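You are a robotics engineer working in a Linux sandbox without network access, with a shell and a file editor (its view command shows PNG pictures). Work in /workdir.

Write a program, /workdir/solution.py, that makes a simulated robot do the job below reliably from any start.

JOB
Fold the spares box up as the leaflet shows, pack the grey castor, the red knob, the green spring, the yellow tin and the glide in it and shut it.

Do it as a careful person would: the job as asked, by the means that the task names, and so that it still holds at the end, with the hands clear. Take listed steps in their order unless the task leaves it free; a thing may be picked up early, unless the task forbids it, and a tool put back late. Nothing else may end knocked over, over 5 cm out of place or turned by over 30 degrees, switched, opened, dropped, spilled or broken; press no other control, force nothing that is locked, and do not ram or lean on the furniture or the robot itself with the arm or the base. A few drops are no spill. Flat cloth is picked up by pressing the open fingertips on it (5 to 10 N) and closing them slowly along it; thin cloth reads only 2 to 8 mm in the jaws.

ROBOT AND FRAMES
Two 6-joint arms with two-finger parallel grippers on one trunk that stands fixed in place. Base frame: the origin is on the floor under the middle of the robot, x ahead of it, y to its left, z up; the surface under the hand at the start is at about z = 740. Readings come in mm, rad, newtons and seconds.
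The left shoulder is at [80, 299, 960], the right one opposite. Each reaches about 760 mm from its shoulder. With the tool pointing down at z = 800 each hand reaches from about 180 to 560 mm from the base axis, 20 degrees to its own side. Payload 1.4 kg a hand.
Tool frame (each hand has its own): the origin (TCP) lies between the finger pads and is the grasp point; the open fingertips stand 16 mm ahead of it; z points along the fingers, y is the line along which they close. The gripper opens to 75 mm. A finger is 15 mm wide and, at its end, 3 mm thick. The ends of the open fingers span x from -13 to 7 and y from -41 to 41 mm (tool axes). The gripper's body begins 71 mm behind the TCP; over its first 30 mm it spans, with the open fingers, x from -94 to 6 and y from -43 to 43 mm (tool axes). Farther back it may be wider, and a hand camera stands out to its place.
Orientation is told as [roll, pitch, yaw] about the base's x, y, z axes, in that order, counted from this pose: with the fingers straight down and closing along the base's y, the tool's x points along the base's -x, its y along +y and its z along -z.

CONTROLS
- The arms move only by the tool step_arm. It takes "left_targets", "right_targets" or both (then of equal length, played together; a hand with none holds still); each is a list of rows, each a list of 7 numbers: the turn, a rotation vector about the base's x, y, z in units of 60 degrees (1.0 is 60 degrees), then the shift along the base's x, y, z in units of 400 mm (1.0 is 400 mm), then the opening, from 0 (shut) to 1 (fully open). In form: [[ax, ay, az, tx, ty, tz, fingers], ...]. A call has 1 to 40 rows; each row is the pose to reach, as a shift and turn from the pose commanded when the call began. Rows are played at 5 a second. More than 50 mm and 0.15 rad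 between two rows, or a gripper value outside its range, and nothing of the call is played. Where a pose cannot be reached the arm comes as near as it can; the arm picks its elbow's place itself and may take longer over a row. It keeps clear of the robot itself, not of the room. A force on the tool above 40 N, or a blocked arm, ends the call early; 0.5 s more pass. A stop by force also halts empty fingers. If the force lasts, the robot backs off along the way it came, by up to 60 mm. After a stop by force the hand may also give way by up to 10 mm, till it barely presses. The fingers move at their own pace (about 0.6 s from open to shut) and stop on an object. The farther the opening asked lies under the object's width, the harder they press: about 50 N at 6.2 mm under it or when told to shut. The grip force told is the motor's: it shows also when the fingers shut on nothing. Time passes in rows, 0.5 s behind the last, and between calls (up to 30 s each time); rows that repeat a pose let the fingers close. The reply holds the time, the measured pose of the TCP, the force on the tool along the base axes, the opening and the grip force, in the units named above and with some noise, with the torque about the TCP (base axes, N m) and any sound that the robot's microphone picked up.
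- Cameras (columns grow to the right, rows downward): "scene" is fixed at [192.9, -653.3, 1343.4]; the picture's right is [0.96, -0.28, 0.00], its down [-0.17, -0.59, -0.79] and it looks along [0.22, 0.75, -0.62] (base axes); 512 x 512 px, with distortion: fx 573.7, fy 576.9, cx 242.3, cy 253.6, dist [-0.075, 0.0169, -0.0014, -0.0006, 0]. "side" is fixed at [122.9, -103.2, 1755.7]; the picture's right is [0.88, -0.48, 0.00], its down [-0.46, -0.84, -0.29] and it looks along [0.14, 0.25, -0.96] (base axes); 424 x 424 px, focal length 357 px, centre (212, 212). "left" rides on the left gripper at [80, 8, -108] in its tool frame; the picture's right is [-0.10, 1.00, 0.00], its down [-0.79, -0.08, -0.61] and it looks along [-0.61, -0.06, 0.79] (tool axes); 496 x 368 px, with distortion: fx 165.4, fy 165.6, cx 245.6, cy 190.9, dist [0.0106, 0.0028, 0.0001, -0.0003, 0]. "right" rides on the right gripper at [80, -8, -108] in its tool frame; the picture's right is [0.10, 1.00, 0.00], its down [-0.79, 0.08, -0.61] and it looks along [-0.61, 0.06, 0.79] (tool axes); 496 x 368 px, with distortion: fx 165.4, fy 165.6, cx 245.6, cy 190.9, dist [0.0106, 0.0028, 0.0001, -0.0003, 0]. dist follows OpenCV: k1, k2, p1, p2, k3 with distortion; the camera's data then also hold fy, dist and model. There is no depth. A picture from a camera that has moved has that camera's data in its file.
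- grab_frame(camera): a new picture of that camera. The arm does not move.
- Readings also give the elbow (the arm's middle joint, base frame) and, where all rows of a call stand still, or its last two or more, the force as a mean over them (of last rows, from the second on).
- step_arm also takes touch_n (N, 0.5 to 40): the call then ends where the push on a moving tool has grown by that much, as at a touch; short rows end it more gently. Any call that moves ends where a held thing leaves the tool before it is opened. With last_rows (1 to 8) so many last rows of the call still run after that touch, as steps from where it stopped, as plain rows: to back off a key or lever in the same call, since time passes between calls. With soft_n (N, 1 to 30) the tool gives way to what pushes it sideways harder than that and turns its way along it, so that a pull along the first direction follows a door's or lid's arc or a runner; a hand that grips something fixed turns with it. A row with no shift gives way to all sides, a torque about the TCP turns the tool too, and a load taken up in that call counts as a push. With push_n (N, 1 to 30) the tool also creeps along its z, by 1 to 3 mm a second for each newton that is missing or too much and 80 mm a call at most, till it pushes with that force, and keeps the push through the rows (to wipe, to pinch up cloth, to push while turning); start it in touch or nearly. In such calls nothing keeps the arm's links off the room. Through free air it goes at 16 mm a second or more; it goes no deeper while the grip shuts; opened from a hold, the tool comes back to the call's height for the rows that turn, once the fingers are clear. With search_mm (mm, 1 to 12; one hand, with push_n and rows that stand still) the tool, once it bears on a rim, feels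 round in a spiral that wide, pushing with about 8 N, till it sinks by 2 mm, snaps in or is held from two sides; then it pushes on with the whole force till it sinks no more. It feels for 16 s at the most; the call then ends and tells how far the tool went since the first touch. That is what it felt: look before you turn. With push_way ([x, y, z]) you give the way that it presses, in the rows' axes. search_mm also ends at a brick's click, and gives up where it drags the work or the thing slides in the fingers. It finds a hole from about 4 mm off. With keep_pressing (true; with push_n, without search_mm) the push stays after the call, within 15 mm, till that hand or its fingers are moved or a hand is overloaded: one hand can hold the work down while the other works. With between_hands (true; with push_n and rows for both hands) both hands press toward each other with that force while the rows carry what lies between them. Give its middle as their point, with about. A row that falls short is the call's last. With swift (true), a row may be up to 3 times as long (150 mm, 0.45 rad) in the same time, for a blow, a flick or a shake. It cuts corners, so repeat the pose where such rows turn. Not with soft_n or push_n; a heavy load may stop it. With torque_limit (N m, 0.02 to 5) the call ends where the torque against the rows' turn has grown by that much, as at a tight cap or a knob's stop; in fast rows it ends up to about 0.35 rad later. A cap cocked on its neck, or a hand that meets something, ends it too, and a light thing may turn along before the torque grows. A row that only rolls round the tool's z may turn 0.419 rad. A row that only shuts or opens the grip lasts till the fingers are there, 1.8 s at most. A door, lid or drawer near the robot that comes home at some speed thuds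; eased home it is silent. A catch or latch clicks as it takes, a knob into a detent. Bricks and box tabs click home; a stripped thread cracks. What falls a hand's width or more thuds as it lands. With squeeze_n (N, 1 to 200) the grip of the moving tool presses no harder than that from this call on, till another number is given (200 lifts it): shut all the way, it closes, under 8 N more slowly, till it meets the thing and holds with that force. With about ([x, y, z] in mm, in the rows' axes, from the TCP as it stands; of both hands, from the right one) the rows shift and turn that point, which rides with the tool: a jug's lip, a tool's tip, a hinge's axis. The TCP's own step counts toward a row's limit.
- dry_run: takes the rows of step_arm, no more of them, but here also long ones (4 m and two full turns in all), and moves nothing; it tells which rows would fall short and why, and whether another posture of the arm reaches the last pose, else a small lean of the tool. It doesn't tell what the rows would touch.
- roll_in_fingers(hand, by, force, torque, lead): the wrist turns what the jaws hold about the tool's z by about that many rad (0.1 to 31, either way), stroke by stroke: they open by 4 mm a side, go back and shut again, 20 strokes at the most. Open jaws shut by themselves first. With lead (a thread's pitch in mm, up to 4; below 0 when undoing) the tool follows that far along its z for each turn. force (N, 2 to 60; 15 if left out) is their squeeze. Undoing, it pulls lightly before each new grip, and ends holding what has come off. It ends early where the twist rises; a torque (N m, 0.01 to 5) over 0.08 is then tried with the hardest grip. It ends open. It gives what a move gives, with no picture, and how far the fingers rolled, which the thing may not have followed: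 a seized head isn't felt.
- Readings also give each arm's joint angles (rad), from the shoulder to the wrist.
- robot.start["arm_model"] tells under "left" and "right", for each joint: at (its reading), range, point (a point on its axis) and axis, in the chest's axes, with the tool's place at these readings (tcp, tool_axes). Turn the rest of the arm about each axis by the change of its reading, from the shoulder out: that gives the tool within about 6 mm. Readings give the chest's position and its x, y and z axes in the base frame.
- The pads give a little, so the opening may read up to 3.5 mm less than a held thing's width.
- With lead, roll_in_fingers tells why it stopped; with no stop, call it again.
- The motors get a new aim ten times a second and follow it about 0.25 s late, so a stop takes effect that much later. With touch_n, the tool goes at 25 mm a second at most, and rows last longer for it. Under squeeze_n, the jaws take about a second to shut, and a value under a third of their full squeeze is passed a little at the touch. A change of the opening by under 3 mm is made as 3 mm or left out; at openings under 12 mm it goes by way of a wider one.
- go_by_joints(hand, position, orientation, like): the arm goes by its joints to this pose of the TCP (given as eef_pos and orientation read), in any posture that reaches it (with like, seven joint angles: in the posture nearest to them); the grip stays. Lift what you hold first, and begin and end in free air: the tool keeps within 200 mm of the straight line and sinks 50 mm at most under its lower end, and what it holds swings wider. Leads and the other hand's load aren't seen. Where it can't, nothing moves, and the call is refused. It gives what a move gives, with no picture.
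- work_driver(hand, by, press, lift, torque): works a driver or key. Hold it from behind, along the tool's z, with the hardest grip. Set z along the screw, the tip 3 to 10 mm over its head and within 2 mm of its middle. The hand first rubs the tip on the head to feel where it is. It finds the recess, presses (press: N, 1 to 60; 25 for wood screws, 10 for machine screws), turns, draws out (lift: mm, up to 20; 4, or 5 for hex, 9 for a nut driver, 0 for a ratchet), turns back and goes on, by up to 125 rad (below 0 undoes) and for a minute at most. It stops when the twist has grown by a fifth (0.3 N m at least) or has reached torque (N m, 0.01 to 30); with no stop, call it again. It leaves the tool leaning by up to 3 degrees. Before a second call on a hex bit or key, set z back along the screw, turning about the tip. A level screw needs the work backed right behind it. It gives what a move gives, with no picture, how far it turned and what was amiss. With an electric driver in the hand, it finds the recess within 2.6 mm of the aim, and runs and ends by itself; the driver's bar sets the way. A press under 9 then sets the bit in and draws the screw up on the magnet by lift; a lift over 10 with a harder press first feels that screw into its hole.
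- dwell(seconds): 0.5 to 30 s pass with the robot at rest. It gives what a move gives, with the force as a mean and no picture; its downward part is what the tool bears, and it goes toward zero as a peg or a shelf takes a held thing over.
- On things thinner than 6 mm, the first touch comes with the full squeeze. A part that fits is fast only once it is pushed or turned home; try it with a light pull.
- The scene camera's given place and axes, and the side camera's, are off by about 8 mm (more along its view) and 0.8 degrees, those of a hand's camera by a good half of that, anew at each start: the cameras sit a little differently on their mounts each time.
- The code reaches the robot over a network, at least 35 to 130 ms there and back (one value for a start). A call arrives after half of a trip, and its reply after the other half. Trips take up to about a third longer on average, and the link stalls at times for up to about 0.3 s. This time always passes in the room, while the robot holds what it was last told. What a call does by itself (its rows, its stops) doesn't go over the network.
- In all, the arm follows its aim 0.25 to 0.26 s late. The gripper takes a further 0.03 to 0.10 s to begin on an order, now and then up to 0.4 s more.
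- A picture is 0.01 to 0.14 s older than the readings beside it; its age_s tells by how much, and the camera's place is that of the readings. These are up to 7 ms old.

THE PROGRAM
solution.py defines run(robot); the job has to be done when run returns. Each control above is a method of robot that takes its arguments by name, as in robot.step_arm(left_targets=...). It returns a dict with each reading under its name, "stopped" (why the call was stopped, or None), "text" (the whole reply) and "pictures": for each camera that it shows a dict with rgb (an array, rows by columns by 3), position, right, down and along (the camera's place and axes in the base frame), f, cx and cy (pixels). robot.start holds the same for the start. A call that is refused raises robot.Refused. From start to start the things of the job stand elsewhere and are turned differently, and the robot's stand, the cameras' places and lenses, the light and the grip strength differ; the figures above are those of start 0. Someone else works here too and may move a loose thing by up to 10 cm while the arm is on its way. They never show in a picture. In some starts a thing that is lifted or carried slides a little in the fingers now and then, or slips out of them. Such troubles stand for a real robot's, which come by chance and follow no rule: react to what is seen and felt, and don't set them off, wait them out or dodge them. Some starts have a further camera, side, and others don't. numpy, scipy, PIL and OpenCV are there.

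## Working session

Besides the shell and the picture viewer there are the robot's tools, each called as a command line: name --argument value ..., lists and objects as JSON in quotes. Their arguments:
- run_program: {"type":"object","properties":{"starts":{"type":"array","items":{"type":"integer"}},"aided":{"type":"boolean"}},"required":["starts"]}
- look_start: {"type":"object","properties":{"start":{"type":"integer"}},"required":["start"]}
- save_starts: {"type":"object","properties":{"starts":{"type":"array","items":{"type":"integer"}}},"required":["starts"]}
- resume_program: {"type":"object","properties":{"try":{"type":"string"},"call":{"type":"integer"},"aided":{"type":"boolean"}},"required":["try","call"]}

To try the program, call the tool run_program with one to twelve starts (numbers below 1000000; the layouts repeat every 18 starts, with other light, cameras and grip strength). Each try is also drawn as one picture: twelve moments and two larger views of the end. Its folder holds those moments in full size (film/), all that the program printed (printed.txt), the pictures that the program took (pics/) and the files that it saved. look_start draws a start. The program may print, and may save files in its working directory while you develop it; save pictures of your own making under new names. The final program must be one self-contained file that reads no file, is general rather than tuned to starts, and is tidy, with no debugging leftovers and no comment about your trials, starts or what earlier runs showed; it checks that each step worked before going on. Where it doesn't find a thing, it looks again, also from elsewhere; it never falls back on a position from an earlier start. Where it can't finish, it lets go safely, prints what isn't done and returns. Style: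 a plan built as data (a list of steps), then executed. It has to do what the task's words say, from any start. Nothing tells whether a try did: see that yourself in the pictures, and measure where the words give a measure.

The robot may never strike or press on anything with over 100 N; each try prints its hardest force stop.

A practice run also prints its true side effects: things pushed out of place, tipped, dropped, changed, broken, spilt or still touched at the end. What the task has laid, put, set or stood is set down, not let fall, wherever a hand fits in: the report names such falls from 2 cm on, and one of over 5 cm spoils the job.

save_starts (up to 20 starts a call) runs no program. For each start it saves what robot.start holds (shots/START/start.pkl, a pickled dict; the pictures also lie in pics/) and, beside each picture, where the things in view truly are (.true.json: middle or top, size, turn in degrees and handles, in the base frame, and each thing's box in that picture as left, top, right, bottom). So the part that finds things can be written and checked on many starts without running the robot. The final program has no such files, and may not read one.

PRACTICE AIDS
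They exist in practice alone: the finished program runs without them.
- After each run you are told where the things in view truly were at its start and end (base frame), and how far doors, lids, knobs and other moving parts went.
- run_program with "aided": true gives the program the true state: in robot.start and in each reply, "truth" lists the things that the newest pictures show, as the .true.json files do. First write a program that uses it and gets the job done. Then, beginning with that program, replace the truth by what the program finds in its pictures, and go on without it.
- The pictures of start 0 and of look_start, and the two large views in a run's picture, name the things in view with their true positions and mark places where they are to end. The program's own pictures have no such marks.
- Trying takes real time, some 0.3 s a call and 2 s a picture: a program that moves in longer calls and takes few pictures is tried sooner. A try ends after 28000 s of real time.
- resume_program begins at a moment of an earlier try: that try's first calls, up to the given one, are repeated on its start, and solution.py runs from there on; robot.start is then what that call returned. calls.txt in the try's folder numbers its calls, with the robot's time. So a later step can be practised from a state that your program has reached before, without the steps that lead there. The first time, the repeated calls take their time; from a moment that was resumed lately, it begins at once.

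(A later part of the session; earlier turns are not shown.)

View /workdir/tmp/m.jpg

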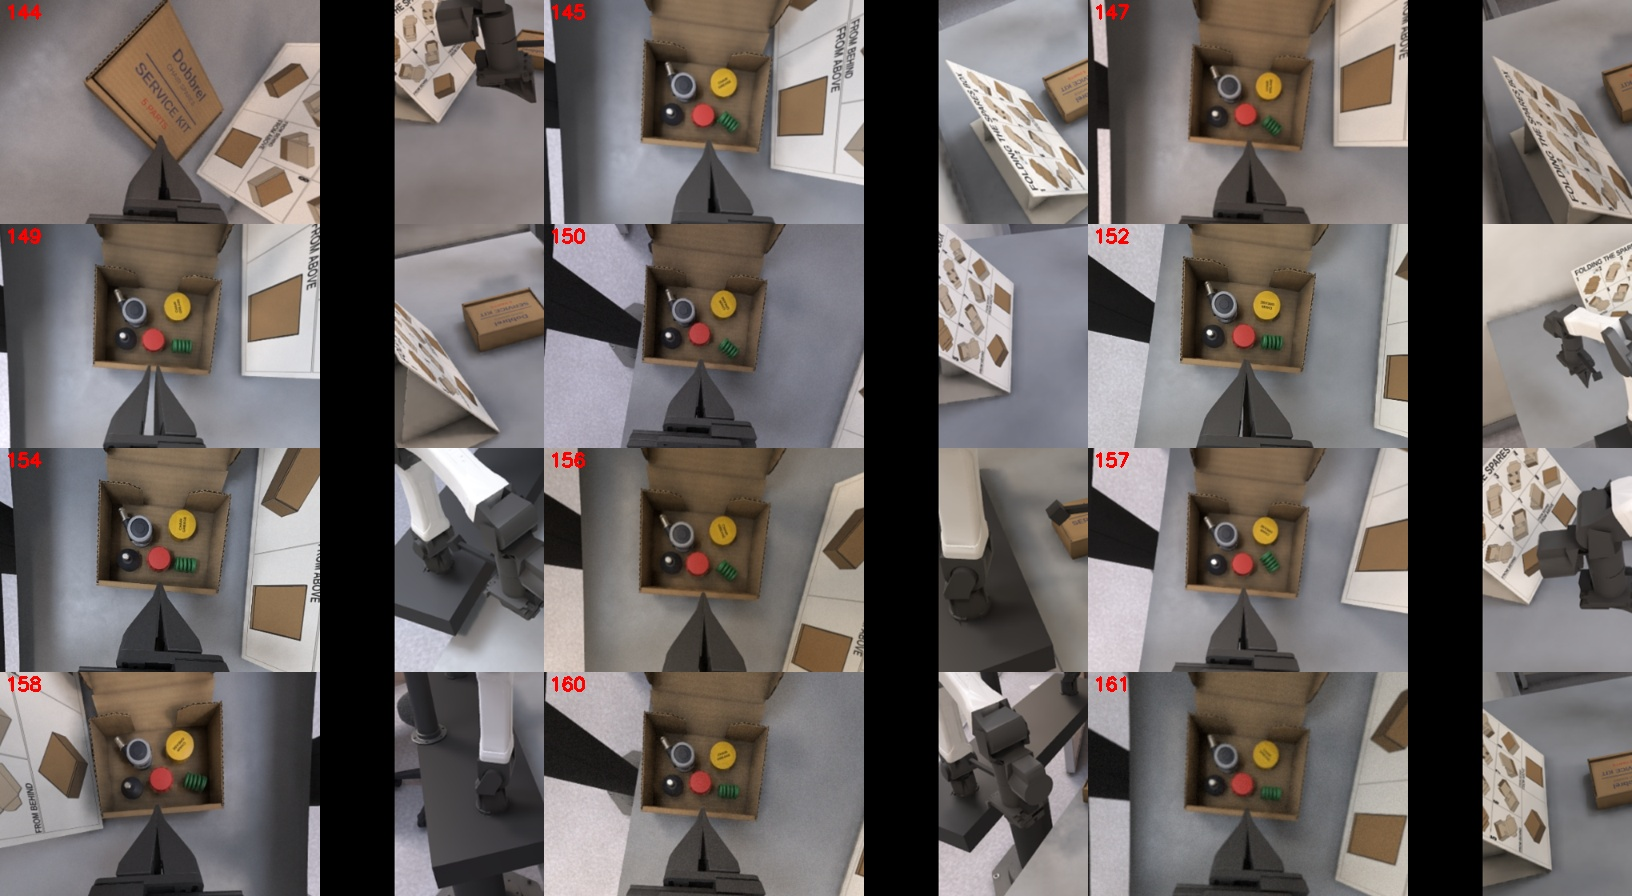

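run_program --starts '[146,148,151,153,155,159,1004,2004,3011,4014,5014,6006]'

```text
start 146: the program ran to its end; ended at 1554 s after 654 calls; force stops 0; side effects: none; picture: runs/082_start146/film.png
truly, at the start (base frame, mm): spares box middle [325.0, -40.0, 741.0], turned -9.0 degrees; grey castor middle [250.0, -300.0, 760.0], turned -85.0 degrees; spares box inside top [326.0, -38.0, 743.0], turned -9.0 degrees; red knob middle [572.0, -263.0, 756.0], turned 151.0 degrees; green spring middle [371.0, -361.0, 753.0], turned -121.0 degrees; yellow tin middle [385.0, 403.0, 751.0], turned -176.0 degrees; glide middle [449.0, 325.0, 760.0], turned -148.0 degrees; spares box back wall middle [341.0, 62.0, 741.0], turned to -0.0 degrees (shut 90.0, open 0.0); spares box lid middle [356.0, 159.0, 741.0], turned to 0.0 degrees (shut 90.0, open 0.0); spares box left back ear middle [219.0, 80.0, 741.0], turned to 0.0 degrees (shut 90.0, open 0.0); spares box left lid wing middle [245.0, 179.0, 741.0], turned to 0.0 degrees (shut 90.0, open 0.0); spares box right back ear middle [462.0, 43.0, 741.0], turned to 0.0 degrees (shut 90.0, open 0.0); spares box wall top middle [306.0, -171.0, 741.0], turned to -0.0 degrees (shut 90.0, open 0.0); spares box left side middle [204.0, -21.0, 741.0], turned to 0.0 degrees (shut 90.0, open 0.0); spares box inner wall middle [301.0, -200.0, 741.0], turned to -0.0 degrees (shut 90.0, open 0.0); spares box front wall middle [310.0, -142.0, 741.0], turned to -0.0 degrees (shut 90.0, open 0.0)
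truly, at the end (base frame, mm): spares box middle [396.0, -80.0, 741.0], turned 1.0 degrees; grey castor middle [347.0, -37.0, 763.0], turned 25.0 degrees; spares box inside top [396.0, -78.0, 743.0], turned 1.0 degrees; red knob middle [394.0, -105.0, 759.0], turned 122.0 degrees; green spring middle [445.0, -108.0, 756.0], turned 55.0 degrees; yellow tin middle [430.0, -42.0, 754.0], turned 145.0 degrees; glide middle [337.0, -110.0, 763.0], turned 128.0 degrees; spares box left front ear middle [329.0, -154.0, 768.0], turned to 89.6 degrees (shut 90.0, open 0.0); spares box wall top middle [396.0, -154.0, 795.0], turned to 90.2 degrees (shut 90.0, open 0.0); spares box front wall middle [396.0, -157.0, 768.0], turned to 89.5 degrees (shut 90.0, open 0.0); spares box inner wall middle [396.0, -150.0, 768.0], turned to 89.1 degrees (shut 90.0, open 0.0); spares box lid flap middle [396.0, -145.0, 766.0], turned to 84.9 degrees (shut 90.0, open 0.0); spares box right front ear middle [464.0, -153.0, 768.0], turned to 89.6 degrees (shut 90.0, open 0.0); spares box left side middle [299.0, -81.0, 768.0], turned to 89.9 degrees (shut 90.0, open 0.0); spares box left lid wing middle [303.0, -76.0, 771.0], turned to 89.7 degrees (shut 90.0, open 0.0); spares box lid middle [395.0, -73.0, 791.0], turned to 94.9 degrees (shut 90.0, open 0.0)
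truly, parts that move: spares box back wall turns from 90 (shut) to 0 (open) degrees: -0 at the start, -0.8 to 90.5 on the way, 87.8 at the end; spares box lid turns from 90 (shut) to 0 (open) degrees: 0 at the start, -0.9 to 94.9 on the way, 94.9 at the end; spares box left back ear turns from 90 (shut) to 0 (open) degrees: 0 at the start, -39.2 to 162.9 on the way, 89.5 at the end; spares box left lid wing turns from 90 (shut) to 0 (open) degrees: 0 at the start, 0 to 172 on the way, 89.7 at the end; spares box right back ear turns from 90 (shut) to 0 (open) degrees: 0 at the start, -42.6 to 152.9 on the way, 89.5 at the end; spares box wall top turns from 90 (shut) to 0 (open) degrees: -0 at the start, -0 to 98 on the way, 90.2 at the end; spares box left side turns from 90 (shut) to 0 (open) degrees: 0 at the start, 0 to 149.5 on the way, 89.9 at the end; spares box inner wall turns from 90 (shut) to 0 (open) degrees: -0 at the start, -0 to 108.5 on the way, 89.1 at the end

start 148: the program ran to its end; ended at 1410 s after 573 calls; force stops 0; side effects: none; picture: runs/082_start148/film.png
truly, at the start (base frame, mm): spares box middle [380.0, -38.0, 741.0], turned 2.0 degrees; grey castor middle [300.0, -300.0, 760.0], turned -85.0 degrees; spares box inside top [380.0, -37.0, 743.0], turned 2.0 degrees; red knob middle [263.0, -222.0, 756.0], turned -17.0 degrees; green spring middle [606.0, -134.0, 753.0], turned 162.0 degrees; yellow tin middle [490.0, 369.0, 751.0], turned 37.0 degrees; glide middle [667.0, 225.0, 760.0], turned 63.0 degrees; spares box back wall middle [376.0, 65.0, 741.0], turned to -0.0 degrees (shut 90.0, open 0.0); spares box left lid wing middle [260.0, 162.0, 741.0], turned to 0.0 degrees (shut 90.0, open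 0.0); spares box lid middle [373.0, 163.0, 741.0], turned to 0.0 degrees (shut 90.0, open 0.0); spares box left back ear middle [254.0, 59.0, 741.0], turned to 0.0 degrees (shut 90.0, open 0.0); spares box left front ear middle [262.0, -146.0, 741.0], turned to -0.0 degrees (shut 90.0, open 0.0); spares box front wall middle [384.0, -142.0, 741.0], turned to -0.0 degrees (shut 90.0, open 0.0); spares box wall top middle [386.0, -171.0, 741.0], turned to -0.0 degrees (shut 90.0, open 0.0); spares box left side middle [257.0, -43.0, 741.0], turned to 0.0 degrees (shut 90.0, open 0.0); spares box inner wall middle [387.0, -201.0, 741.0], turned to -0.0 degrees (shut 90.0, open 0.0)
truly, at the end (base frame, mm): spares box middle [401.0, -21.0, 741.0], turned 6.0 degrees; grey castor middle [350.0, 14.0, 763.0], turned 33.0 degrees; spares box inside top [401.0, -20.0, 743.0], turned 6.0 degrees; red knob middle [402.0, -47.0, 759.0], turned -96.0 degrees; green spring middle [458.0, -47.0, 756.0], turned 75.0 degrees; glide middle [346.0, -52.0, 763.0], turned -48.0 degrees; spares box left front ear middle [341.0, -101.0, 768.0], turned to 89.6 degrees (shut 90.0, open 0.0); spares box wall top middle [408.0, -95.0, 795.0], turned to 89.1 degrees (shut 90.0, open 0.0); spares box front wall middle [408.0, -98.0, 768.0], turned to 89.5 degrees (shut 90.0, open 0.0); spares box inner wall middle [408.0, -91.0, 769.0], turned to 90.1 degrees (shut 90.0, open 0.0); spares box lid flap middle [407.0, -86.0, 767.0], turned to 85.4 degrees (shut 90.0, open 0.0); spares box left back ear middle [327.0, 45.0, 768.0], turned to 89.5 degrees (shut 90.0, open 0.0); spares box back wall middle [393.0, 56.0, 768.0], turned to 87.7 degrees (shut 90.0, open 0.0); spares box right front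 ear middle [475.0, -88.0, 768.0], turned to 89.6 degrees (shut 90.0, open 0.0); spares box left side middle [305.0, -31.0, 768.0], turned to 90.4 degrees (shut 90.0, open 0.0); spares box left lid wing middle [309.0, -26.0, 772.0], turned to 89.6 degrees (shut 90.0, open 0.0)
truly, parts that move: spares box back wall turns from 90 (shut) to 0 (open) degrees: -0 at the start, -0.2 to 90.5 on the way, 87.7 at the end; spares box left lid wing turns from 90 (shut) to 0 (open) degrees: 0 at the start, 0 to 172 on the way, 89.6 at the end; spares box lid turns from 90 (shut) to 0 (open) degrees: 0 at the start, -0.5 to 94.4 on the way, 94.3 at the end; spares box left back ear turns from 90 (shut) to 0 (open) degrees: 0 at the start, -78.9 to 162.4 on the way, 89.5 at the end; spares box left front ear turns from 90 (shut) to 0 (open) degrees: -0 at the start, -78.9 to 162.6 on the way, 89.6 at the end; spares box front wall turns from 90 (shut) to 0 (open) degrees: -0 at the start, -0.1 to 90.5 on the way, 89.5 at the end; spares box wall top turns from 90 (shut) to 0 (open) degrees: -0 at the start, -0 to 98.3 on the way, 89.1 at the end; spares box left side turns from 90 (shut) to 0 (open) degrees: 0 at the start, 0 to 161.7 on the way, 90.4 at the end

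start 151: the program ran to its end; ended at 1517 s after 603 calls; force stops 1, the hardest at 40 N; side effects: none; picture: runs/082_start151/film.png
truly, at the start (base frame, mm): spares box middle [409.0, -158.0, 741.0], turned -7.0 degrees; grey castor middle [300.0, -400.0, 760.0], turned -85.0 degrees; spares box inside top [409.0, -156.0, 743.0], turned -7.0 degrees; red knob middle [562.0, -416.0, 756.0], turned -128.0 degrees; green spring middle [490.0, -424.0, 753.0], turned 130.0 degrees; yellow tin middle [308.0, 204.0, 751.0], turned 78.0 degrees; glide middle [447.0, 243.0, 760.0], turned 64.0 degrees; spares box left back ear middle [299.0, -42.0, 741.0], turned to 0.0 degrees (shut 90.0, open 0.0); spares box left lid wing middle [322.0, 58.0, 741.0], turned to 0.0 degrees (shut 90.0, open 0.0); spares box left side middle [287.0, -143.0, 741.0], turned to 0.0 degrees (shut 90.0, open 0.0); spares box back wall middle [422.0, -56.0, 741.0], turned to -0.0 degrees (shut 90.0, open 0.0); spares box lid middle [433.0, 42.0, 741.0], turned to 0.0 degrees (shut 90.0, open 0.0); grey castor wheels middle [277.0, -402.0, 760.0], turned to -0.0 degrees (shut 0.0, open 360.0); spares box lid flap middle [444.0, 135.0, 741.0], turned to 0.0 degrees (shut 90.0, open 0.0); spares box left front ear middle [275.0, -245.0, 741.0], turned to -0.0 degrees (shut 90.0, open 0.0); spares box right lid wing middle [545.0, 32.0, 741.0], turned to 0.0 degrees (shut 90.0, open 0.0)
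truly, at the end (base frame, mm): spares box middle [398.0, -26.0, 741.0], turned 5.0 degrees; grey castor middle [347.0, 11.0, 763.0], turned 32.0 degrees; spares box inside top [397.0, -25.0, 743.0], turned 5.0 degrees; red knob middle [398.0, -50.0, 759.0], turned 178.0 degrees; yellow tin middle [430.0, 13.0, 754.0], turned -145.0 degrees; glide middle [347.0, -50.0, 763.0], turned 16.0 degrees; spares box left front ear middle [338.0, -106.0, 768.0], turned to 89.6 degrees (shut 90.0, open 0.0); spares box wall top middle [405.0, -100.0, 795.0], turned to 90.1 degrees (shut 90.0, open 0.0); spares box front wall middle [405.0, -103.0, 768.0], turned to 89.5 degrees (shut 90.0, open 0.0); spares box inner wall middle [404.0, -96.0, 768.0], turned to 89.1 degrees (shut 90.0, open 0.0); spares box lid flap middle [404.0, -91.0, 766.0], turned to 84.9 degrees (shut 90.0, open 0.0); spares box left back ear middle [324.0, 40.0, 768.0], turned to 89.5 degrees (shut 90.0, open 0.0); spares box right front ear middle [472.0, -93.0, 768.0], turned to 89.6 degrees (shut 90.0, open 0.0); spares box back wall middle [390.0, 51.0, 768.0], turned to 87.8 degrees (shut 90.0, open 0.0); spares box left side middle [301.0, -36.0, 768.0], turned to 89.7 degrees (shut 90.0, open 0.0); spares box left lid wing middle [305.0, -30.0, 771.0], turned to 89.8 degrees (shut 90.0, open 0.0)
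truly, parts that move: spares box left back ear turns from 90 (shut) to 0 (open) degrees: 0 at the start, -76.3 to 162.6 on the way, 89.5 at the end; spares box left lid wing turns from 90 (shut) to 0 (open) degrees: 0 at the start, 0 to 172 on the way, 89.8 at the end; spares box left side turns from 90 (shut) to 0 (open) degrees: 0 at the start, 0 to 160.8 on the way, 89.7 at the end; spares box back wall turns from 90 (shut) to 0 (open) degrees: -0 at the start, -3.4 to 90.5 on the way, 87.8 at the end; spares box lid turns from 90 (shut) to 0 (open) degrees: 0 at the start, -1 to 94.9 on the way, 94.9 at the end; grey castor wheels turns from 0 (shut) to 360 (open) degrees: -0 at the start, -0.3 to 0.2 on the way, -0.2 at the end; spares box lid flap turns from 90 (shut) to 0 (open) degrees: 0 at the start, 0 to 124.7 on the way, 84.9 at the end; spares box left front ear turns from 90 (shut) to 0 (open) degrees: -0 at the start, -76.3 to 161.8 on the way, 89.6 at the end
turn the four ears in: a move was cut short: stopped in row 7 (left hand): the force on the tool passed its limit at 40 N (the readings are from after the stop); the commanded pose is now the measured one

start 153: the program ran to its end; ended at 1530 s after 619 calls; force stops 0; side effects: none; picture: runs/082_start153/film.png
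truly, at the start (base frame, mm): spares box middle [378.0, -168.0, 741.0], turned 4.0 degrees; grey castor middle [300.0, -400.0, 760.0], turned -85.0 degrees; spares box inside top [378.0, -166.0, 743.0], turned 4.0 degrees; red knob middle [467.0, -464.0, 756.0], turned 51.0 degrees; green spring middle [485.0, -385.0, 753.0], turned 165.0 degrees; yellow tin middle [252.0, 238.0, 751.0], turned -111.0 degrees; glide middle [535.0, 230.0, 760.0], turned 148.0 degrees; spares box left lid wing middle [252.0, 28.0, 741.0], turned to 0.0 degrees (shut 90.0, open 0.0); spares box lid middle [364.0, 33.0, 741.0], turned to 0.0 degrees (shut 90.0, open 0.0); spares box left back ear middle [248.0, -74.0, 741.0], turned to 0.0 degrees (shut 90.0, open 0.0); spares box back wall middle [371.0, -65.0, 741.0], turned to -0.0 degrees (shut 90.0, open 0.0); spares box lid flap middle [357.0, 126.0, 741.0], turned to 0.0 degrees (shut 90.0, open 0.0); grey castor wheels middle [277.0, -402.0, 760.0], turned to -0.0 degrees (shut 0.0, open 360.0); spares box right lid wing middle [475.0, 44.0, 741.0], turned to 0.0 degrees (shut 90.0, open 0.0); spares box left side middle [255.0, -176.0, 741.0], turned to 0.0 degrees (shut 90.0, open 0.0); spares box right back ear middle [493.0, -57.0, 741.0], turned to 0.0 degrees (shut 90.0, open 0.0)
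truly, at the end (base frame, mm): spares box middle [403.0, -25.0, 741.0], turned 7.0 degrees; grey castor middle [444.0, 7.0, 763.0], turned -59.0 degrees; spares box inside top [403.0, -23.0, 743.0], turned 7.0 degrees; red knob middle [405.0, -49.0, 759.0], turned 139.0 degrees; green spring middle [354.0, -44.0, 756.0], turned 62.0 degrees; yellow tin middle [354.0, 10.0, 754.0], turned -124.0 degrees; spares box left front ear middle [345.0, -106.0, 768.0], turned to 89.6 degrees (shut 90.0, open 0.0); spares box wall top middle [412.0, -98.0, 795.0], turned to 90.1 degrees (shut 90.0, open 0.0); spares box front wall middle [412.0, -102.0, 768.0], turned to 89.5 degrees (shut 90.0, open 0.0); spares box inner wall middle [411.0, -94.0, 768.0], turned to 89.1 degrees (shut 90.0, open 0.0); spares box lid flap middle [411.0, -90.0, 766.0], turned to 84.9 degrees (shut 90.0, open 0.0); spares box left back ear middle [328.0, 40.0, 768.0], turned to 89.5 degrees (shut 90.0, open 0.0); spares box left side middle [307.0, -36.0, 768.0], turned to 89.8 degrees (shut 90.0, open 0.0); spares box back wall middle [394.0, 52.0, 768.0], turned to 87.8 degrees (shut 90.0, open 0.0); spares box left lid wing middle [312.0, -31.0, 771.0], turned to 92.0 degrees (shut 90.0, open 0.0); spares box right back ear middle [462.0, 56.0, 768.0], turned to 89.5 degrees (shut 90.0, open 0.0)
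truly, parts that move: spares box left lid wing turns from 90 (shut) to 0 (open) degrees: 0 at the start, 0 to 172 on the way, 92 at the end; spares box lid turns from 90 (shut) to 0 (open) degrees: 0 at the start, -0.5 to 94.9 on the way, 94.9 at the end; spares box left back ear turns from 90 (shut) to 0 (open) degrees: 0 at the start, -69.7 to 161.7 on the way, 89.5 at the end; spares box back wall turns from 90 (shut) to 0 (open) degrees: -0 at the start, -1.2 to 90.5 on the way, 87.8 at the end; spares box lid flap turns from 90 (shut) to 0 (open) degrees: 0 at the start, 0 to 125 on the way, 84.9 at the end; grey castor wheels turns from 0 (shut) to 360 (open) degrees: -0 at the start, -0.9 to 0.3 on the way, 0.1 at the end; spares box right lid wing turns from 90 (shut) to 0 (open) degrees: 0 at the start, 0 to 170.5 on the way, 90.9 at the end; spares box left side turns from 90 (shut) to 0 (open) degrees: 0 at the start, 0 to 159.4 on the way, 89.8 at the end

start 155: the program ran to its end; ended at 1684 s after 663 calls; force stops 0; side effects: none; picture: runs/082_start155/film.png
truly, at the start (base frame, mm): spares box middle [344.0, 61.0, 741.0], turned -9.0 degrees; grey castor middle [250.0, -200.0, 760.0], turned -85.0 degrees; spares box inside top [344.0, 63.0, 743.0], turned -9.0 degrees; red knob middle [464.0, -136.0, 756.0], turned 41.0 degrees; green spring middle [344.0, -249.0, 753.0], turned 155.0 degrees; yellow tin middle [313.0, 448.0, 751.0], turned -13.0 degrees; glide middle [220.0, 286.0, 760.0], turned 9.0 degrees; spares box lid middle [377.0, 260.0, 741.0], turned to 0.0 degrees (shut 90.0, open 0.0); spares box left lid wing middle [267.0, 282.0, 741.0], turned to 0.0 degrees (shut 90.0, open 0.0); spares box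 back wall middle [361.0, 163.0, 741.0], turned to -0.0 degrees (shut 90.0, open 0.0); spares box lid flap middle [392.0, 352.0, 741.0], turned to 0.0 degrees (shut 90.0, open 0.0); spares box wall top middle [322.0, -70.0, 741.0], turned to -0.0 degrees (shut 90.0, open 0.0); spares box front wall middle [327.0, -40.0, 741.0], turned to -0.0 degrees (shut 90.0, open 0.0); spares box inner wall middle [317.0, -99.0, 741.0], turned to -0.0 degrees (shut 90.0, open 0.0); spares box left back ear middle [240.0, 183.0, 741.0], turned to 0.0 degrees (shut 90.0, open 0.0); spares box left front ear middle [206.0, -19.0, 741.0], turned to -0.0 degrees (shut 90.0, open 0.0)
truly, at the end (base frame, mm): spares box middle [396.0, -24.0, 741.0], turned -7.0 degrees; grey castor middle [354.0, 21.0, 763.0], turned 22.0 degrees; spares box inside top [396.0, -22.0, 743.0], turned -7.0 degrees; red knob middle [391.0, -49.0, 759.0], turned -22.0 degrees; green spring middle [443.0, -62.0, 756.0], turned 83.0 degrees; yellow tin middle [436.0, 10.0, 754.0], turned -20.0 degrees; glide middle [335.0, -40.0, 763.0], turned -1.0 degrees; spares box wall top middle [387.0, -97.0, 795.0], turned to 89.0 degrees (shut 90.0, open 0.0); spares box left front ear middle [320.0, -89.0, 768.0], turned to 89.6 degrees (shut 90.0, open 0.0); spares box front wall middle [387.0, -100.0, 768.0], turned to 89.5 degrees (shut 90.0, open 0.0); spares box inner wall middle [387.0, -93.0, 769.0], turned to 90.2 degrees (shut 90.0, open 0.0); spares box lid flap middle [388.0, -89.0, 766.0], turned to 85.0 degrees (shut 90.0, open 0.0); spares box left back ear middle [338.0, 57.0, 768.0], turned to 89.5 degrees (shut 90.0, open 0.0); spares box back wall middle [406.0, 53.0, 768.0], turned to 87.8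 degrees (shut 90.0, open 0.0); spares box left side middle [300.0, -12.0, 768.0], turned to 89.9 degrees (shut 90.0, open 0.0); spares box lid middle [397.0, -17.0, 791.0], turned to 94.8 degrees (shut 90.0, open 0.0)
truly, parts that move: spares box lid turns from 90 (shut) to 0 (open) degrees: 0 at the start, -0.7 to 94.8 on the way, 94.8 at the end; spares box left lid wing turns from 90 (shut) to 0 (open) degrees: 0 at the start, 0 to 172 on the way, 89 at the end; spares box back wall turns from 90 (shut) to 0 (open) degrees: -0 at the start, -0.5 to 90.5 on the way, 87.8 at the end; spares box lid flap turns from 90 (shut) to 0 (open) degrees: 0 at the start, 0 to 126.1 on the way, 85 at the end; spares box wall top turns from 90 (shut) to 0 (open) degrees: -0 at the start, -0 to 97.9 on the way, 89 at the end; spares box front wall turns from 90 (shut) to 0 (open) degrees: -0 at the start, -0.2 to 90.5 on the way, 89.5 at the end; spares box inner wall turns from 90 (shut) to 0 (open) degrees: -0 at the start, -0.9 to 111.3 on the way, 90.2 at the end; spares box left back ear turns from 90 (shut) to 0 (open) degrees: 0 at the start, -77.3 to 162.5 on the way, 89.5 at the end

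start 159: the program ran to its end; ended at 1587 s after 635 calls; force stops 0; side effects: none; picture: runs/082_start159/film.png
truly, at the start (base frame, mm): spares box middle [410.0, 18.0, 741.0], turned -3.0 degrees; grey castor middle [350.0, -250.0, 760.0], turned -85.0 degrees; spares box inside top [410.0, 20.0, 743.0], turned -3.0 degrees; red knob middle [559.0, -187.0, 756.0], turned -100.0 degrees; green spring middle [476.0, -321.0, 753.0], turned 34.0 degrees; yellow tin middle [597.0, 285.0, 751.0], turned 161.0 degrees; glide middle [469.0, 457.0, 760.0], turned -27.0 degrees; grey castor wheels middle [327.0, -252.0, 760.0], turned to -0.0 degrees (shut 0.0, open 360.0); spares box lid flap middle [426.0, 312.0, 741.0], turned to 0.0 degrees (shut 90.0, open 0.0); spares box left lid wing middle [309.0, 229.0, 741.0], turned to 0.0 degrees (shut 90.0, open 0.0); spares box lid middle [421.0, 219.0, 741.0], turned to 0.0 degrees (shut 90.0, open 0.0); spares box inner wall middle [401.0, -144.0, 741.0], turned to -0.0 degrees (shut 90.0, open 0.0); spares box right lid wing middle [533.0, 216.0, 741.0], turned to 0.0 degrees (shut 90.0, open 0.0); spares box wall top middle [402.0, -115.0, 741.0], turned to -0.0 degrees (shut 90.0, open 0.0); spares box left back ear middle [293.0, 127.0, 741.0], turned to 0.0 degrees (shut 90.0, open 0.0); spares box left front ear middle [281.0, -77.0, 741.0], turned to -0.0 degrees (shut 90.0, open 0.0)
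truly, at the end (base frame, mm): spares box middle [401.0, -25.0, 741.0], turned -8.0 degrees; grey castor middle [359.0, 18.0, 763.0], turned 27.0 degrees; spares box inside top [401.0, -24.0, 743.0], turned -8.0 degrees; red knob middle [398.0, -51.0, 759.0], turned -114.0 degrees; green spring middle [457.0, -62.0, 756.0], turned -94.0 degrees; glide middle [341.0, -42.0, 763.0], turned -56.0 degrees; spares box wall top middle [391.0, -98.0, 795.0], turned to 89.4 degrees (shut 90.0, open 0.0); spares box left front ear middle [324.0, -89.0, 768.0], turned to 89.6 degrees (shut 90.0, open 0.0); spares box front wall middle [391.0, -102.0, 768.0], turned to 89.5 degrees (shut 90.0, open 0.0); spares box inner wall middle [391.0, -94.0, 768.0], turned to 89.8 degrees (shut 90.0, open 0.0); spares box lid flap middle [392.0, -90.0, 766.0], turned to 85.3 degrees (shut 90.0, open 0.0); spares box left back ear middle [345.0, 57.0, 768.0], turned to 89.5 degrees (shut 90.0, open 0.0); spares box back wall middle [412.0, 51.0, 768.0], turned to 88.0 degrees (shut 90.0, open 0.0); spares box left side middle [305.0, -12.0, 768.0], turned to 89.9 degrees (shut 90.0, open 0.0); spares box lid middle [402.0, -19.0, 791.0], turned to 94.5 degrees (shut 90.0, open 0.0); spares box left lid wing middle [311.0, -8.0, 771.0], turned to 91.0 degrees (shut 90.0, open 0.0)
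truly, parts that move: grey castor wheels turns from 0 (shut) to 360 (open) degrees: -0 at the start, -0.1 to 1.7 on the way, 1.7 at the end; spares box lid flap turns from 90 (shut) to 0 (open) degrees: 0 at the start, 0 to 128.2 on the way, 85.3 at the end; spares box left lid wing turns from 90 (shut) to 0 (open) degrees: 0 at the start, 0 to 172 on the way, 91 at the end; spares box lid turns from 90 (shut) to 0 (open) degrees: 0 at the start, -0.7 to 94.5 on the way, 94.5 at the end; spares box inner wall turns from 90 (shut) to 0 (open) degrees: -0 at the start, -0.3 to 110.3 on the way, 89.8 at the end; spares box right lid wing turns from 90 (shut) to 0 (open) degrees: 0 at the start, 0 to 166.2 on the way, 88.1 at the end; spares box wall top turns from 90 (shut) to 0 (open) degrees: -0 at the start, -0 to 98 on the way, 89.4 at the end; spares box left back ear turns from 90 (shut) to 0 (open) degrees: 0 at the start, -75.4 to 162 on the way, 89.5 at the end

start 1004: the program ran to its end; ended at 1528 s after 614 calls; force stops 0; side effects: none; picture: runs/082_start1004/film.png
truly, at the start (base frame, mm): spares box middle [268.0, 21.0, 741.0], turned -162.0 degrees; grey castor middle [250.0, -400.0, 760.0], turned -85.0 degrees; spares box inside top [269.0, 20.0, 743.0], turned -162.0 degrees; red knob middle [434.0, -331.0, 756.0], turned -102.0 degrees; green spring middle [317.0, -380.0, 753.0], turned -16.0 degrees; yellow tin middle [531.0, 150.0, 751.0], turned -129.0 degrees; glide middle [439.0, 222.0, 760.0], turned -160.0 degrees; spares box lid flap middle [360.0, -259.0, 741.0], turned to 0.0 degrees (shut 90.0, open 0.0); spares box lid middle [331.0, -170.0, 741.0], turned to 0.0 degrees (shut 90.0, open 0.0);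 spares box right lid wing middle [225.0, -208.0, 741.0], turned to 0.0 degrees (shut 90.0, open 0.0); spares box left lid wing middle [438.0, -138.0, 741.0], turned to 0.0 degrees (shut 90.0, open 0.0); grey castor wheels middle [227.0, -402.0, 760.0], turned to -0.0 degrees (shut 0.0, open 360.0); spares box back wall middle [300.0, -77.0, 741.0], turned to -0.0 degrees (shut 90.0, open 0.0); spares box right back ear middle [183.0, -114.0, 741.0], turned to 0.0 degrees (shut 90.0, open 0.0); spares box left back ear middle [417.0, -38.0, 741.0], turned to 0.0 degrees (shut 90.0, open 0.0); spares box right side middle [151.0, -17.0, 741.0], turned to 0.0 degrees (shut 90.0, open 0.0)
truly, at the end (base frame, mm): spares box middle [399.0, 40.0, 741.0], turned -179.0 degrees; grey castor middle [343.0, 11.0, 763.0], turned 104.0 degrees; spares box inside top [399.0, 38.0, 743.0], turned -179.0 degrees; red knob middle [395.0, 60.0, 759.0], turned -12.0 degrees; green spring middle [450.0, 66.0, 756.0], turned 90.0 degrees; yellow tin middle [433.0, 5.0, 754.0], turned 102.0 degrees; glide middle [340.0, 65.0, 763.0], turned 178.0 degrees; spares box wall top middle [398.0, 113.0, 795.0], turned to 90.2 degrees (shut 90.0, open 0.0); spares box front wall middle [398.0, 117.0, 768.0], turned to 89.5 degrees (shut 90.0, open 0.0); spares box inner wall middle [398.0, 110.0, 768.0], turned to 89.0 degrees (shut 90.0, open 0.0); spares box lid flap middle [398.0, 105.0, 766.0], turned to 84.9 degrees (shut 90.0, open 0.0); spares box left front ear middle [466.0, 114.0, 768.0], turned to 89.6 degrees (shut 90.0, open 0.0); spares box right side middle [303.0, 39.0, 768.0], turned to 90.6 degrees (shut 90.0, open 0.0); spares box right lid wing middle [307.0, 34.0, 771.0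], turned to 89.3 degrees (shut 90.0, open 0.0); spares box lid middle [399.0, 33.0, 791.0], turned to 94.9 degrees (shut 90.0, open 0.0); spares box back wall middle [400.0, -38.0, 768.0], turned to 87.8 degrees (shut 90.0, open 0.0)
truly, parts that move: spares box lid flap turns from 90 (shut) to 0 (open) degrees: 0 at the start, 0 to 127.4 on the way, 84.9 at the end; spares box lid turns from 90 (shut) to 0 (open) degrees: 0 at the start, -0.5 to 94.9 on the way, 94.9 at the end; spares box right lid wing turns from 90 (shut) to 0 (open) degrees: 0 at the start, 0 to 172 on the way, 89.3 at the end; spares box left lid wing turns from 90 (shut) to 0 (open) degrees: 0 at the start, 0 to 172 on the way, 92.2 at the end; grey castor wheels turns from 0 (shut) to 360 (open) degrees: -0 at the start, -0.7 to -0 on the way, -0.2 at the end; spares box back wall turns from 90 (shut) to 0 (open) degrees: -0 at the start, -1.7 to 90.5 on the way, 87.8 at the end; spares box right back ear turns from 90 (shut) to 0 (open) degrees: 0 at the start, -50.2 to 162.1 on the way, 89.5 at the end; spares box left back ear turns from 90 (shut) to 0 (open) degrees: 0 at the start, -71.5 to 162.3 on the way, 89.5 at the end

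start 2004: the program ran to its end; ended at 1534 s after 612 calls; force stops 0; side effects: none; picture: runs/082_start2004/film.png
truly, at the start (base frame, mm): spares box middle [499.0, -163.0, 741.0], turned -2.0 degrees; grey castor middle [400.0, -400.0, 760.0], turned -85.0 degrees; spares box inside top [499.0, -161.0, 743.0], turned -2.0 degrees; red knob middle [696.0, -206.0, 756.0], turned 164.0 degrees; green spring middle [550.0, -446.0, 753.0], turned -159.0 degrees; yellow tin middle [391.0, 208.0, 751.0], turned -20.0 degrees; glide middle [525.0, 245.0, 760.0], turned -133.0 degrees; spares box left lid wing middle [393.0, 45.0, 741.0], turned to 0.0 degrees (shut 90.0, open 0.0); spares box left back ear middle [379.0, -56.0, 741.0], turned to 0.0 degrees (shut 90.0, open 0.0); spares box left front ear middle [373.0, -261.0, 741.0], turned to -0.0 degrees (shut 90.0, open 0.0); spares box left side middle [376.0, -159.0, 741.0], turned to 0.0 degrees (shut 90.0, open 0.0); grey castor wheels middle [377.0, -402.0, 760.0], turned to -0.0 degrees (shut 0.0, open 360.0); spares box front wall middle [496.0, -266.0, 741.0], turned to -0.0 degrees (shut 90.0, open 0.0); spares box lid middle [505.0, 39.0, 741.0], turned to 0.0 degrees (shut 90.0, open 0.0); spares box wall top middle [495.0, -296.0, 741.0], turned to -0.0 degrees (shut 90.0, open 0.0); spares box inner wall middle [494.0, -325.0, 741.0], turned to -0.0 degrees (shut 90.0, open 0.0)
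truly, at the end (base frame, mm): spares box middle [403.0, -25.0, 741.0], turned 7.0 degrees; grey castor middle [353.0, 9.0, 763.0], turned 31.0 degrees; spares box inside top [402.0, -23.0, 743.0], turned 7.0 degrees; red knob middle [402.0, -41.0, 759.0], turned -98.0 degrees; green spring middle [461.0, -45.0, 756.0], turned 63.0 degrees; yellow tin middle [434.0, 22.0, 754.0], turned 113.0 degrees; glide middle [346.0, -58.0, 763.0], turned 118.0 degrees; spares box left front ear middle [345.0, -106.0, 768.0], turned to 89.6 degrees (shut 90.0, open 0.0); spares box wall top middle [412.0, -98.0, 795.0], turned to 88.5 degrees (shut 90.0, open 0.0); spares box front wall middle [412.0, -101.0, 768.0], turned to 89.5 degrees (shut 90.0, open 0.0); spares box inner wall middle [411.0, -94.0, 769.0], turned to 90.8 degrees (shut 90.0, open 0.0); spares box lid flap middle [411.0, -90.0, 766.0], turned to 85.0 degrees (shut 90.0, open 0.0); spares box left back ear middle [327.0, 39.0, 768.0], turned to 89.5 degrees (shut 90.0, open 0.0); spares box back wall middle [393.0, 52.0, 768.0], turned to 87.8 degrees (shut 90.0, open 0.0); spares box left side middle [307.0, -37.0, 768.0], turned to 89.7 degrees (shut 90.0, open 0.0); spares box right front ear middle [479.0, -89.0, 768.0], turned to 89.6 degrees (shut 90.0, open 0.0)
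truly, parts that move: spares box left lid wing turns from 90 (shut) to 0 (open) degrees: 0 at the start, 0 to 171.9 on the way, 88.1 at the end; spares box left back ear turns from 90 (shut) to 0 (open) degrees: 0 at the start, -71.7 to 158.9 on the way, 89.5 at the end; spares box left front ear turns from 90 (shut) to 0 (open) degrees: -0 at the start, -71.7 to 162.5 on the way, 89.6 at the end; spares box left side turns from 90 (shut) to 0 (open) degrees: 0 at the start, 0 to 159.8 on the way, 89.7 at the end; grey castor wheels turns from 0 (shut) to 360 (open) degrees: -0 at the start, -0.7 to -0 on the way, -0.3 at the end; spares box front wall turns from 90 (shut) to 0 (open) degrees: -0 at the start, -0.1 to 90.7 on the way, 89.5 at the end; spares box lid turns from 90 (shut) to 0 (open) degrees: 0 at the start, -1.1 to 94.8 on the way, 94.8 at the end; spares box wall top turns from 90 (shut) to 0 (open) degrees: -0 at the start, -0 to 97.9 on the way, 88.5 at the end

start 3011: the program ran to its end; ended at 1439 s after 596 calls; force stops 0; side effects: none; picture: runs/082_start3011/film.png
truly, at the start (base frame, mm): spares box middle [323.0, -19.0, 741.0], turned -24.0 degrees; grey castor middle [250.0, -300.0, 760.0], turned -85.0 degrees; spares box inside top [324.0, -18.0, 743.0], turned -24.0 degrees; red knob middle [461.0, -288.0, 756.0], turned 29.0 degrees; green spring middle [491.0, -110.0, 753.0], turned 142.0 degrees; yellow tin middle [203.0, 360.0, 751.0], turned -122.0 degrees; glide middle [280.0, 314.0, 760.0], turned 41.0 degrees; spares box front wall middle [281.0, -113.0, 741.0], turned to -0.0 degrees (shut 90.0, open 0.0); spares box wall top middle [268.0, -141.0, 741.0], turned to -0.0 degrees (shut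 90.0, open 0.0); spares box inner wall middle [256.0, -167.0, 741.0], turned to -0.0 degrees (shut 90.0, open 0.0); spares box right front ear middle [393.0, -163.0, 741.0], turned to -0.0 degrees (shut 90.0, open 0.0); spares box left back ear middle [253.0, 125.0, 741.0], turned to 0.0 degrees (shut 90.0, open 0.0); spares box right side middle [435.0, -70.0, 741.0], turned to 0.0 degrees (shut 90.0, open 0.0); spares box left lid wing middle [305.0, 213.0, 741.0], turned to 0.0 degrees (shut 90.0, open 0.0); spares box left front ear middle [169.0, -62.0, 741.0], turned to -0.0 degrees (shut 90.0, open 0.0); spares box back wall middle [366.0, 75.0, 741.0], turned to -0.0 degrees (shut 90.0, open 0.0)
truly, at the end (base frame, mm): spares box middle [399.0, -70.0, 741.0], turned 0.0 degrees; spares box inside top [399.0, -68.0, 743.0], turned 0.0 degrees; red knob middle [400.0, -92.0, 759.0], turned -39.0 degrees; green spring middle [447.0, -99.0, 756.0], turned 90.0 degrees; yellow tin middle [434.0, -35.0, 754.0], turned 69.0 degrees; glide middle [341.0, -88.0, 763.0], turned 35.0 degrees; spares box wall top middle [399.0, -144.0, 795.0], turned to 90.5 degrees (shut 90.0, open 0.0); spares box front wall middle [399.0, -147.0, 768.0], turned to 89.5 degrees (shut 90.0, open 0.0); spares box inner wall middle [399.0, -140.0, 768.0], turned to 88.8 degrees (shut 90.0, open 0.0); spares box lid flap middle [399.0, -135.0, 766.0], turned to 84.9 degrees (shut 90.0, open 0.0); spares box right front ear middle [466.0, -144.0, 768.0], turned to 89.6 degrees (shut 90.0, open 0.0); spares box left side middle [303.0, -70.0, 768.0], turned to 89.8 degrees (shut 90.0, open 0.0); spares box left lid wing middle [307.0, -65.0, 771.0], turned to 88.3 degrees (shut 90.0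, open 0.0); spares box lid middle [399.0, -63.0, 791.0], turned to 94.8 degrees (shut 90.0, open 0.0); spares box right side middle [496.0, -71.0, 768.0], turned to 89.7 degrees (shut 90.0, open 0.0); spares box right lid wing middle [491.0, -66.0, 771.0], turned to 90.3 degrees (shut 90.0, open 0.0)
truly, parts that move: spares box front wall turns from 90 (shut) to 0 (open) degrees: -0 at the start, -0.1 to 90.5 on the way, 89.5 at the end; spares box wall top turns from 90 (shut) to 0 (open) degrees: -0 at the start, -0 to 98.1 on the way, 90.5 at the end; spares box inner wall turns from 90 (shut) to 0 (open) degrees: -0 at the start, -0.4 to 109.7 on the way, 88.8 at the end; spares box right front ear turns from 90 (shut) to 0 (open) degrees: -0 at the start, -71 to 160.7 on the way, 89.6 at the end; spares box left back ear turns from 90 (shut) to 0 (open) degrees: 0 at the start, -77.9 to 162.9 on the way, 89.5 at the end; spares box right side turns from 90 (shut) to 0 (open) degrees: 0 at the start, 0 to 159.9 on the way, 89.7 at the end; spares box left lid wing turns from 90 (shut) to 0 (open) degrees: 0 at the start, 0 to 172 on the way, 88.3 at the end; spares box left front ear turns from 90 (shut) to 0 (open) degrees: -0 at the start, -77.9 to 162.2 on the way, 89.6 at the end

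start 4014: the program ran to its end; ended at 1511 s after 589 calls; force stops 0; side effects: none; picture: runs/082_start4014/film.png
truly, at the start (base frame, mm): spares box middle [341.0, 47.0, 741.0], turned -12.0 degrees; grey castor middle [250.0, -250.0, 760.0], turned -85.0 degrees; spares box inside top [341.0, 48.0, 743.0], turned -12.0 degrees; red knob middle [332.0, -204.0, 756.0], turned -166.0 degrees; green spring middle [482.0, -152.0, 753.0], turned -127.0 degrees; yellow tin middle [367.0, 466.0, 751.0], turned -59.0 degrees; glide middle [216.0, 402.0, 760.0], turned -35.0 degrees; spares box front wall middle [320.0, -55.0, 741.0], turned to -0.0 degrees (shut 90.0, open 0.0); spares box wall top middle [314.0, -84.0, 741.0], turned to -0.0 degrees (shut 90.0, open 0.0); spares box left back ear middle [242.0, 172.0, 741.0], turned to 0.0 degrees (shut 90.0, open 0.0); spares box inner wall middle [308.0, -113.0, 741.0], turned to -0.0 degrees (shut 90.0, open 0.0); spares box left front ear middle [200.0, -29.0, 741.0], turned to -0.0 degrees (shut 90.0, open 0.0); spares box back wall middle [362.0, 148.0, 741.0], turned to -0.0 degrees (shut 90.0, open 0.0); spares box left lid wing middle [273.0, 270.0, 741.0], turned to 0.0 degrees (shut 90.0, open 0.0); spares box left side middle [221.0, 72.0, 741.0], turned to 0.0 degrees (shut 90.0, open 0.0); spares box lid middle [382.0, 244.0, 741.0], turned to 0.0 degrees (shut 90.0, open 0.0)
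truly, at the end (base frame, mm): spares box middle [398.0, -24.0, 741.0], turned -8.0 degrees; grey castor middle [355.0, 15.0, 763.0], turned 26.0 degrees; spares box inside top [398.0, -23.0, 743.0], turned -8.0 degrees; red knob middle [392.0, -48.0, 759.0], turned 130.0 degrees; green spring middle [445.0, -64.0, 756.0], turned 82.0 degrees; yellow tin middle [438.0, 9.0, 754.0], turned -48.0 degrees; glide middle [337.0, -42.0, 763.0], turned -2.0 degrees; spares box wall top middle [387.0, -97.0, 795.0], turned to 89.5 degrees (shut 90.0, open 0.0); spares box left front ear middle [321.0, -87.0, 768.0], turned to 89.6 degrees (shut 90.0, open 0.0); spares box front wall middle [387.0, -100.0, 768.0], turned to 89.5 degrees (shut 90.0, open 0.0); spares box inner wall middle [388.0, -93.0, 768.0], turned to 89.7 degrees (shut 90.0, open 0.0); spares box lid flap middle [389.0, -89.0, 766.0], turned to 85.5 degrees (shut 90.0, open 0.0); spares box right front ear middle [454.0, -107.0, 768.0], turned to 89.6 degrees (shut 90.0, open 0.0); spares box left back ear middle [342.0, 58.0, 768.0], turned to 89.5 degrees (shut 90.0, open 0.0); spares box back wall middle [409.0, 52.0, 768.0], turned to 88.3 degrees (shut 90.0, open 0.0); spares box lid middle [399.0, -18.0, 791.0], turned to 94.3 degrees (shut 90.0, open 0.0)
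truly, parts that move: spares box front wall turns from 90 (shut) to 0 (open) degrees: -0 at the start, -0.1 to 90.5 on the way, 89.5 at the end; spares box wall top turns from 90 (shut) to 0 (open) degrees: -0 at the start, -0 to 98.1 on the way, 89.5 at the end; spares box left back ear turns from 90 (shut) to 0 (open) degrees: 0 at the start, -76 to 162.4 on the way, 89.5 at the end; spares box inner wall turns from 90 (shut) to 0 (open) degrees: -0 at the start, -0.3 to 109.6 on the way, 89.7 at the end; spares box left front ear turns from 90 (shut) to 0 (open) degrees: -0 at the start, -74.9 to 161.8 on the way, 89.6 at the end; spares box back wall turns from 90 (shut) to 0 (open) degrees: -0 at the start, -2.4 to 90.5 on the way, 88.3 at the end; spares box left lid wing turns from 90 (shut) to 0 (open) degrees: 0 at the start, 0 to 172 on the way, 91.3 at the end; spares box left side turns from 90 (shut) to 0 (open) degrees: 0 at the start, 0 to 160.7 on the way, 89.7 at the end

start 5014: the program ran to its end; ended at 1537 s after 618 calls; force stops 0; side effects: none; picture: runs/082_start5014/film.png
truly, at the start (base frame, mm): spares box middle [323.0, -126.0, 741.0], turned -28.0 degrees; grey castor middle [250.0, -400.0, 760.0], turned -85.0 degrees; spares box inside top [324.0, -125.0, 743.0], turned -28.0 degrees; red knob middle [483.0, -357.0, 756.0], turned 10.0 degrees; green spring middle [420.0, -428.0, 753.0], turned -57.0 degrees; yellow tin middle [321.0, 231.0, 751.0], turned -59.0 degrees; glide middle [473.0, 258.0, 760.0], turned -170.0 degrees; spares box left back ear middle [262.0, 22.0, 741.0], turned to 0.0 degrees (shut 90.0, open 0.0); spares box left side middle [214.0, -69.0, 741.0], turned to 0.0 degrees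 (shut 90.0, open 0.0); spares box back wall middle [371.0, -35.0, 741.0], turned to -0.0 degrees (shut 90.0, open 0.0); spares box left lid wing middle [319.0, 107.0, 741.0], turned to 0.0 degrees (shut 90.0, open 0.0); spares box lid middle [417.0, 52.0, 741.0], turned to 0.0 degrees (shut 90.0, open 0.0); spares box right front ear middle [385.0, -274.0, 741.0], turned to -0.0 degrees (shut 90.0, open 0.0); spares box left front ear middle [167.0, -160.0, 741.0], turned to -0.0 degrees (shut 90.0, open 0.0); spares box wall top middle [262.0, -244.0, 741.0], turned to -0.0 degrees (shut 90.0, open 0.0); spares box inner wall middle [248.0, -270.0, 741.0], turned to -0.0 degrees (shut 90.0, open 0.0)
truly, at the end (base frame, mm): spares box middle [401.0, -66.0, 741.0], turned 1.0 degrees; grey castor middle [352.0, -26.0, 763.0], turned 29.0 degrees; spares box inside top [401.0, -64.0, 743.0], turned 1.0 degrees; red knob middle [395.0, -89.0, 759.0], turned 109.0 degrees; green spring middle [451.0, -95.0, 756.0], turned -89.0 degrees; yellow tin middle [436.0, -27.0, 754.0], turned 91.0 degrees; glide middle [345.0, -92.0, 763.0], turned -111.0 degrees; spares box wall top middle [401.0, -139.0, 794.0], turned to 90.9 degrees (shut 90.0, open 0.0); spares box front wall middle [401.0, -142.0, 768.0], turned to 89.5 degrees (shut 90.0, open 0.0); spares box inner wall middle [401.0, -135.0, 768.0], turned to 88.4 degrees (shut 90.0, open 0.0); spares box lid flap middle [401.0, -131.0, 766.0], turned to 85.0 degrees (shut 90.0, open 0.0); spares box right front ear middle [469.0, -138.0, 768.0], turned to 89.6 degrees (shut 90.0, open 0.0); spares box left side middle [304.0, -66.0, 768.0], turned to 90.3 degrees (shut 90.0, open 0.0); spares box left lid wing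 middle [311.0, -62.0, 771.0], turned to 98.1 degrees (shut 90.0, open 0.0); spares box lid middle [401.0, -59.0, 791.0], turned to 94.8 degrees (shut 90.0, open 0.0); grey castor wheels middle [363.0, -46.0, 763.0], turned to 0.6 degrees (shut 0.0, open 360.0)
truly, parts that move: spares box left back ear turns from 90 (shut) to 0 (open) degrees: 0 at the start, -76.7 to 162.9 on the way, 89.5 at the end; spares box left side turns from 90 (shut) to 0 (open) degrees: 0 at the start, 0 to 160.8 on the way, 90.3 at the end; spares box back wall turns from 90 (shut) to 0 (open) degrees: -0 at the start, -0.2 to 90.5 on the way, 87.8 at the end; spares box left lid wing turns from 90 (shut) to 0 (open) degrees: 0 at the start, 0 to 172 on the way, 98.1 at the end; spares box lid turns from 90 (shut) to 0 (open) degrees: 0 at the start, -0.9 to 94.9 on the way, 94.8 at the end; spares box right front ear turns from 90 (shut) to 0 (open) degrees: -0 at the start, -76.1 to 154.7 on the way, 89.6 at the end; spares box left front ear turns from 90 (shut) to 0 (open) degrees: -0 at the start, -76.7 to 160.9 on the way, 89.6 at the end; spares box wall top turns from 90 (shut) to 0 (open) degrees: -0 at the start, -0 to 97.8 on the way, 90.9 at the end
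pack the yellow tin: a move was cut short: out of reach

start 6006: the program ran to its end; ended at 977 s after 363 calls; force stops 0; side effects: none; picture: runs/082_start6006/film.png
truly, at the start (base frame, mm): spares box middle [434.0, -121.0, 741.0], turned -15.0 degrees; grey castor middle [300.0, -350.0, 760.0], turned -85.0 degrees; spares box inside top [434.0, -119.0, 743.0], turned -15.0 degrees; red knob middle [593.0, -403.0, 756.0], turned 113.0 degrees; green spring middle [312.0, -456.0, 753.0], turned -137.0 degrees; yellow tin middle [345.0, 323.0, 751.0], turned -83.0 degrees; glide middle [546.0, 264.0, 760.0], turned -96.0 degrees; grey castor wheels middle [277.0, -352.0, 760.0], turned to -0.0 degrees (shut 0.0, open 360.0); spares box inner wall middle [392.0, -278.0, 741.0], turned to -0.0 degrees (shut 90.0, open 0.0); spares box wall top middle [399.0, -250.0, 741.0], turned to -0.0 degrees (shut 90.0, open 0.0); spares box front wall middle [407.0, -221.0, 741.0], turned to -0.0 degrees (shut 90.0, open 0.0); spares box left front ear middle [288.0, -189.0, 741.0], turned to -0.0 degrees (shut 90.0, open 0.0); spares box right front ear middle [526.0, -252.0, 741.0], turned to -0.0 degrees (shut 90.0, open 0.0); spares box left side middle [315.0, -89.0, 741.0], turned to 0.0 degrees (shut 90.0, open 0.0); spares box right side middle [553.0, -153.0, 741.0], turned to 0.0 degrees (shut 90.0, open 0.0); spares box lid flap middle [510.0, 164.0, 741.0], turned to 0.0 degrees (shut 90.0, open 0.0)
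truly, at the end (base frame, mm): spares box middle [405.0, -48.0, 741.0], turned -8.0 degrees; grey castor middle [300.0, -350.0, 760.0], turned -85.0 degrees; spares box inside top [406.0, -47.0, 743.0], turned -8.0 degrees; red knob middle [593.0, -403.0, 756.0], turned 113.0 degrees; green spring middle [312.0, -456.0, 753.0], turned -137.0 degrees; yellow tin middle [345.0, 323.0, 751.0], turned -83.0 degrees; glide middle [561.0, 332.0, 760.0], turned 72.0 degrees; grey castor wheels middle [277.0, -352.0, 760.0], turned to -0.0 degrees (shut 0.0, open 360.0); spares box inner wall middle [384.0, -209.0, 749.0], turned to -0.4 degrees (shut 90.0, open 0.0); spares box lid flap middle [445.0, 244.0, 742.0], turned to 0.0 degrees (shut 90.0, open 0.0); spares box left lid wing middle [322.0, 169.0, 742.0], turned to 0.1 degrees (shut 90.0, open 0.0); spares box wall top middle [388.0, -180.0, 743.0], turned to 11.5 degrees (shut 90.0, open 0.0); spares box front wall middle [392.0, -151.0, 742.0], turned to 1.0 degrees (shut 90.0, open 0.0); spares box left front ear middle [328.0, -113.0, 769.0], turned to 87.9 degrees (shut 90.0, open 0.0); spares box lid middle [433.0, 151.0, 742.0], turned to -0.0 degrees (shut 90.0, open 0.0); spares box right front ear middle [506.0, -158.0, 769.0], turned to -40.8 degrees (shut 90.0, open 0.0)
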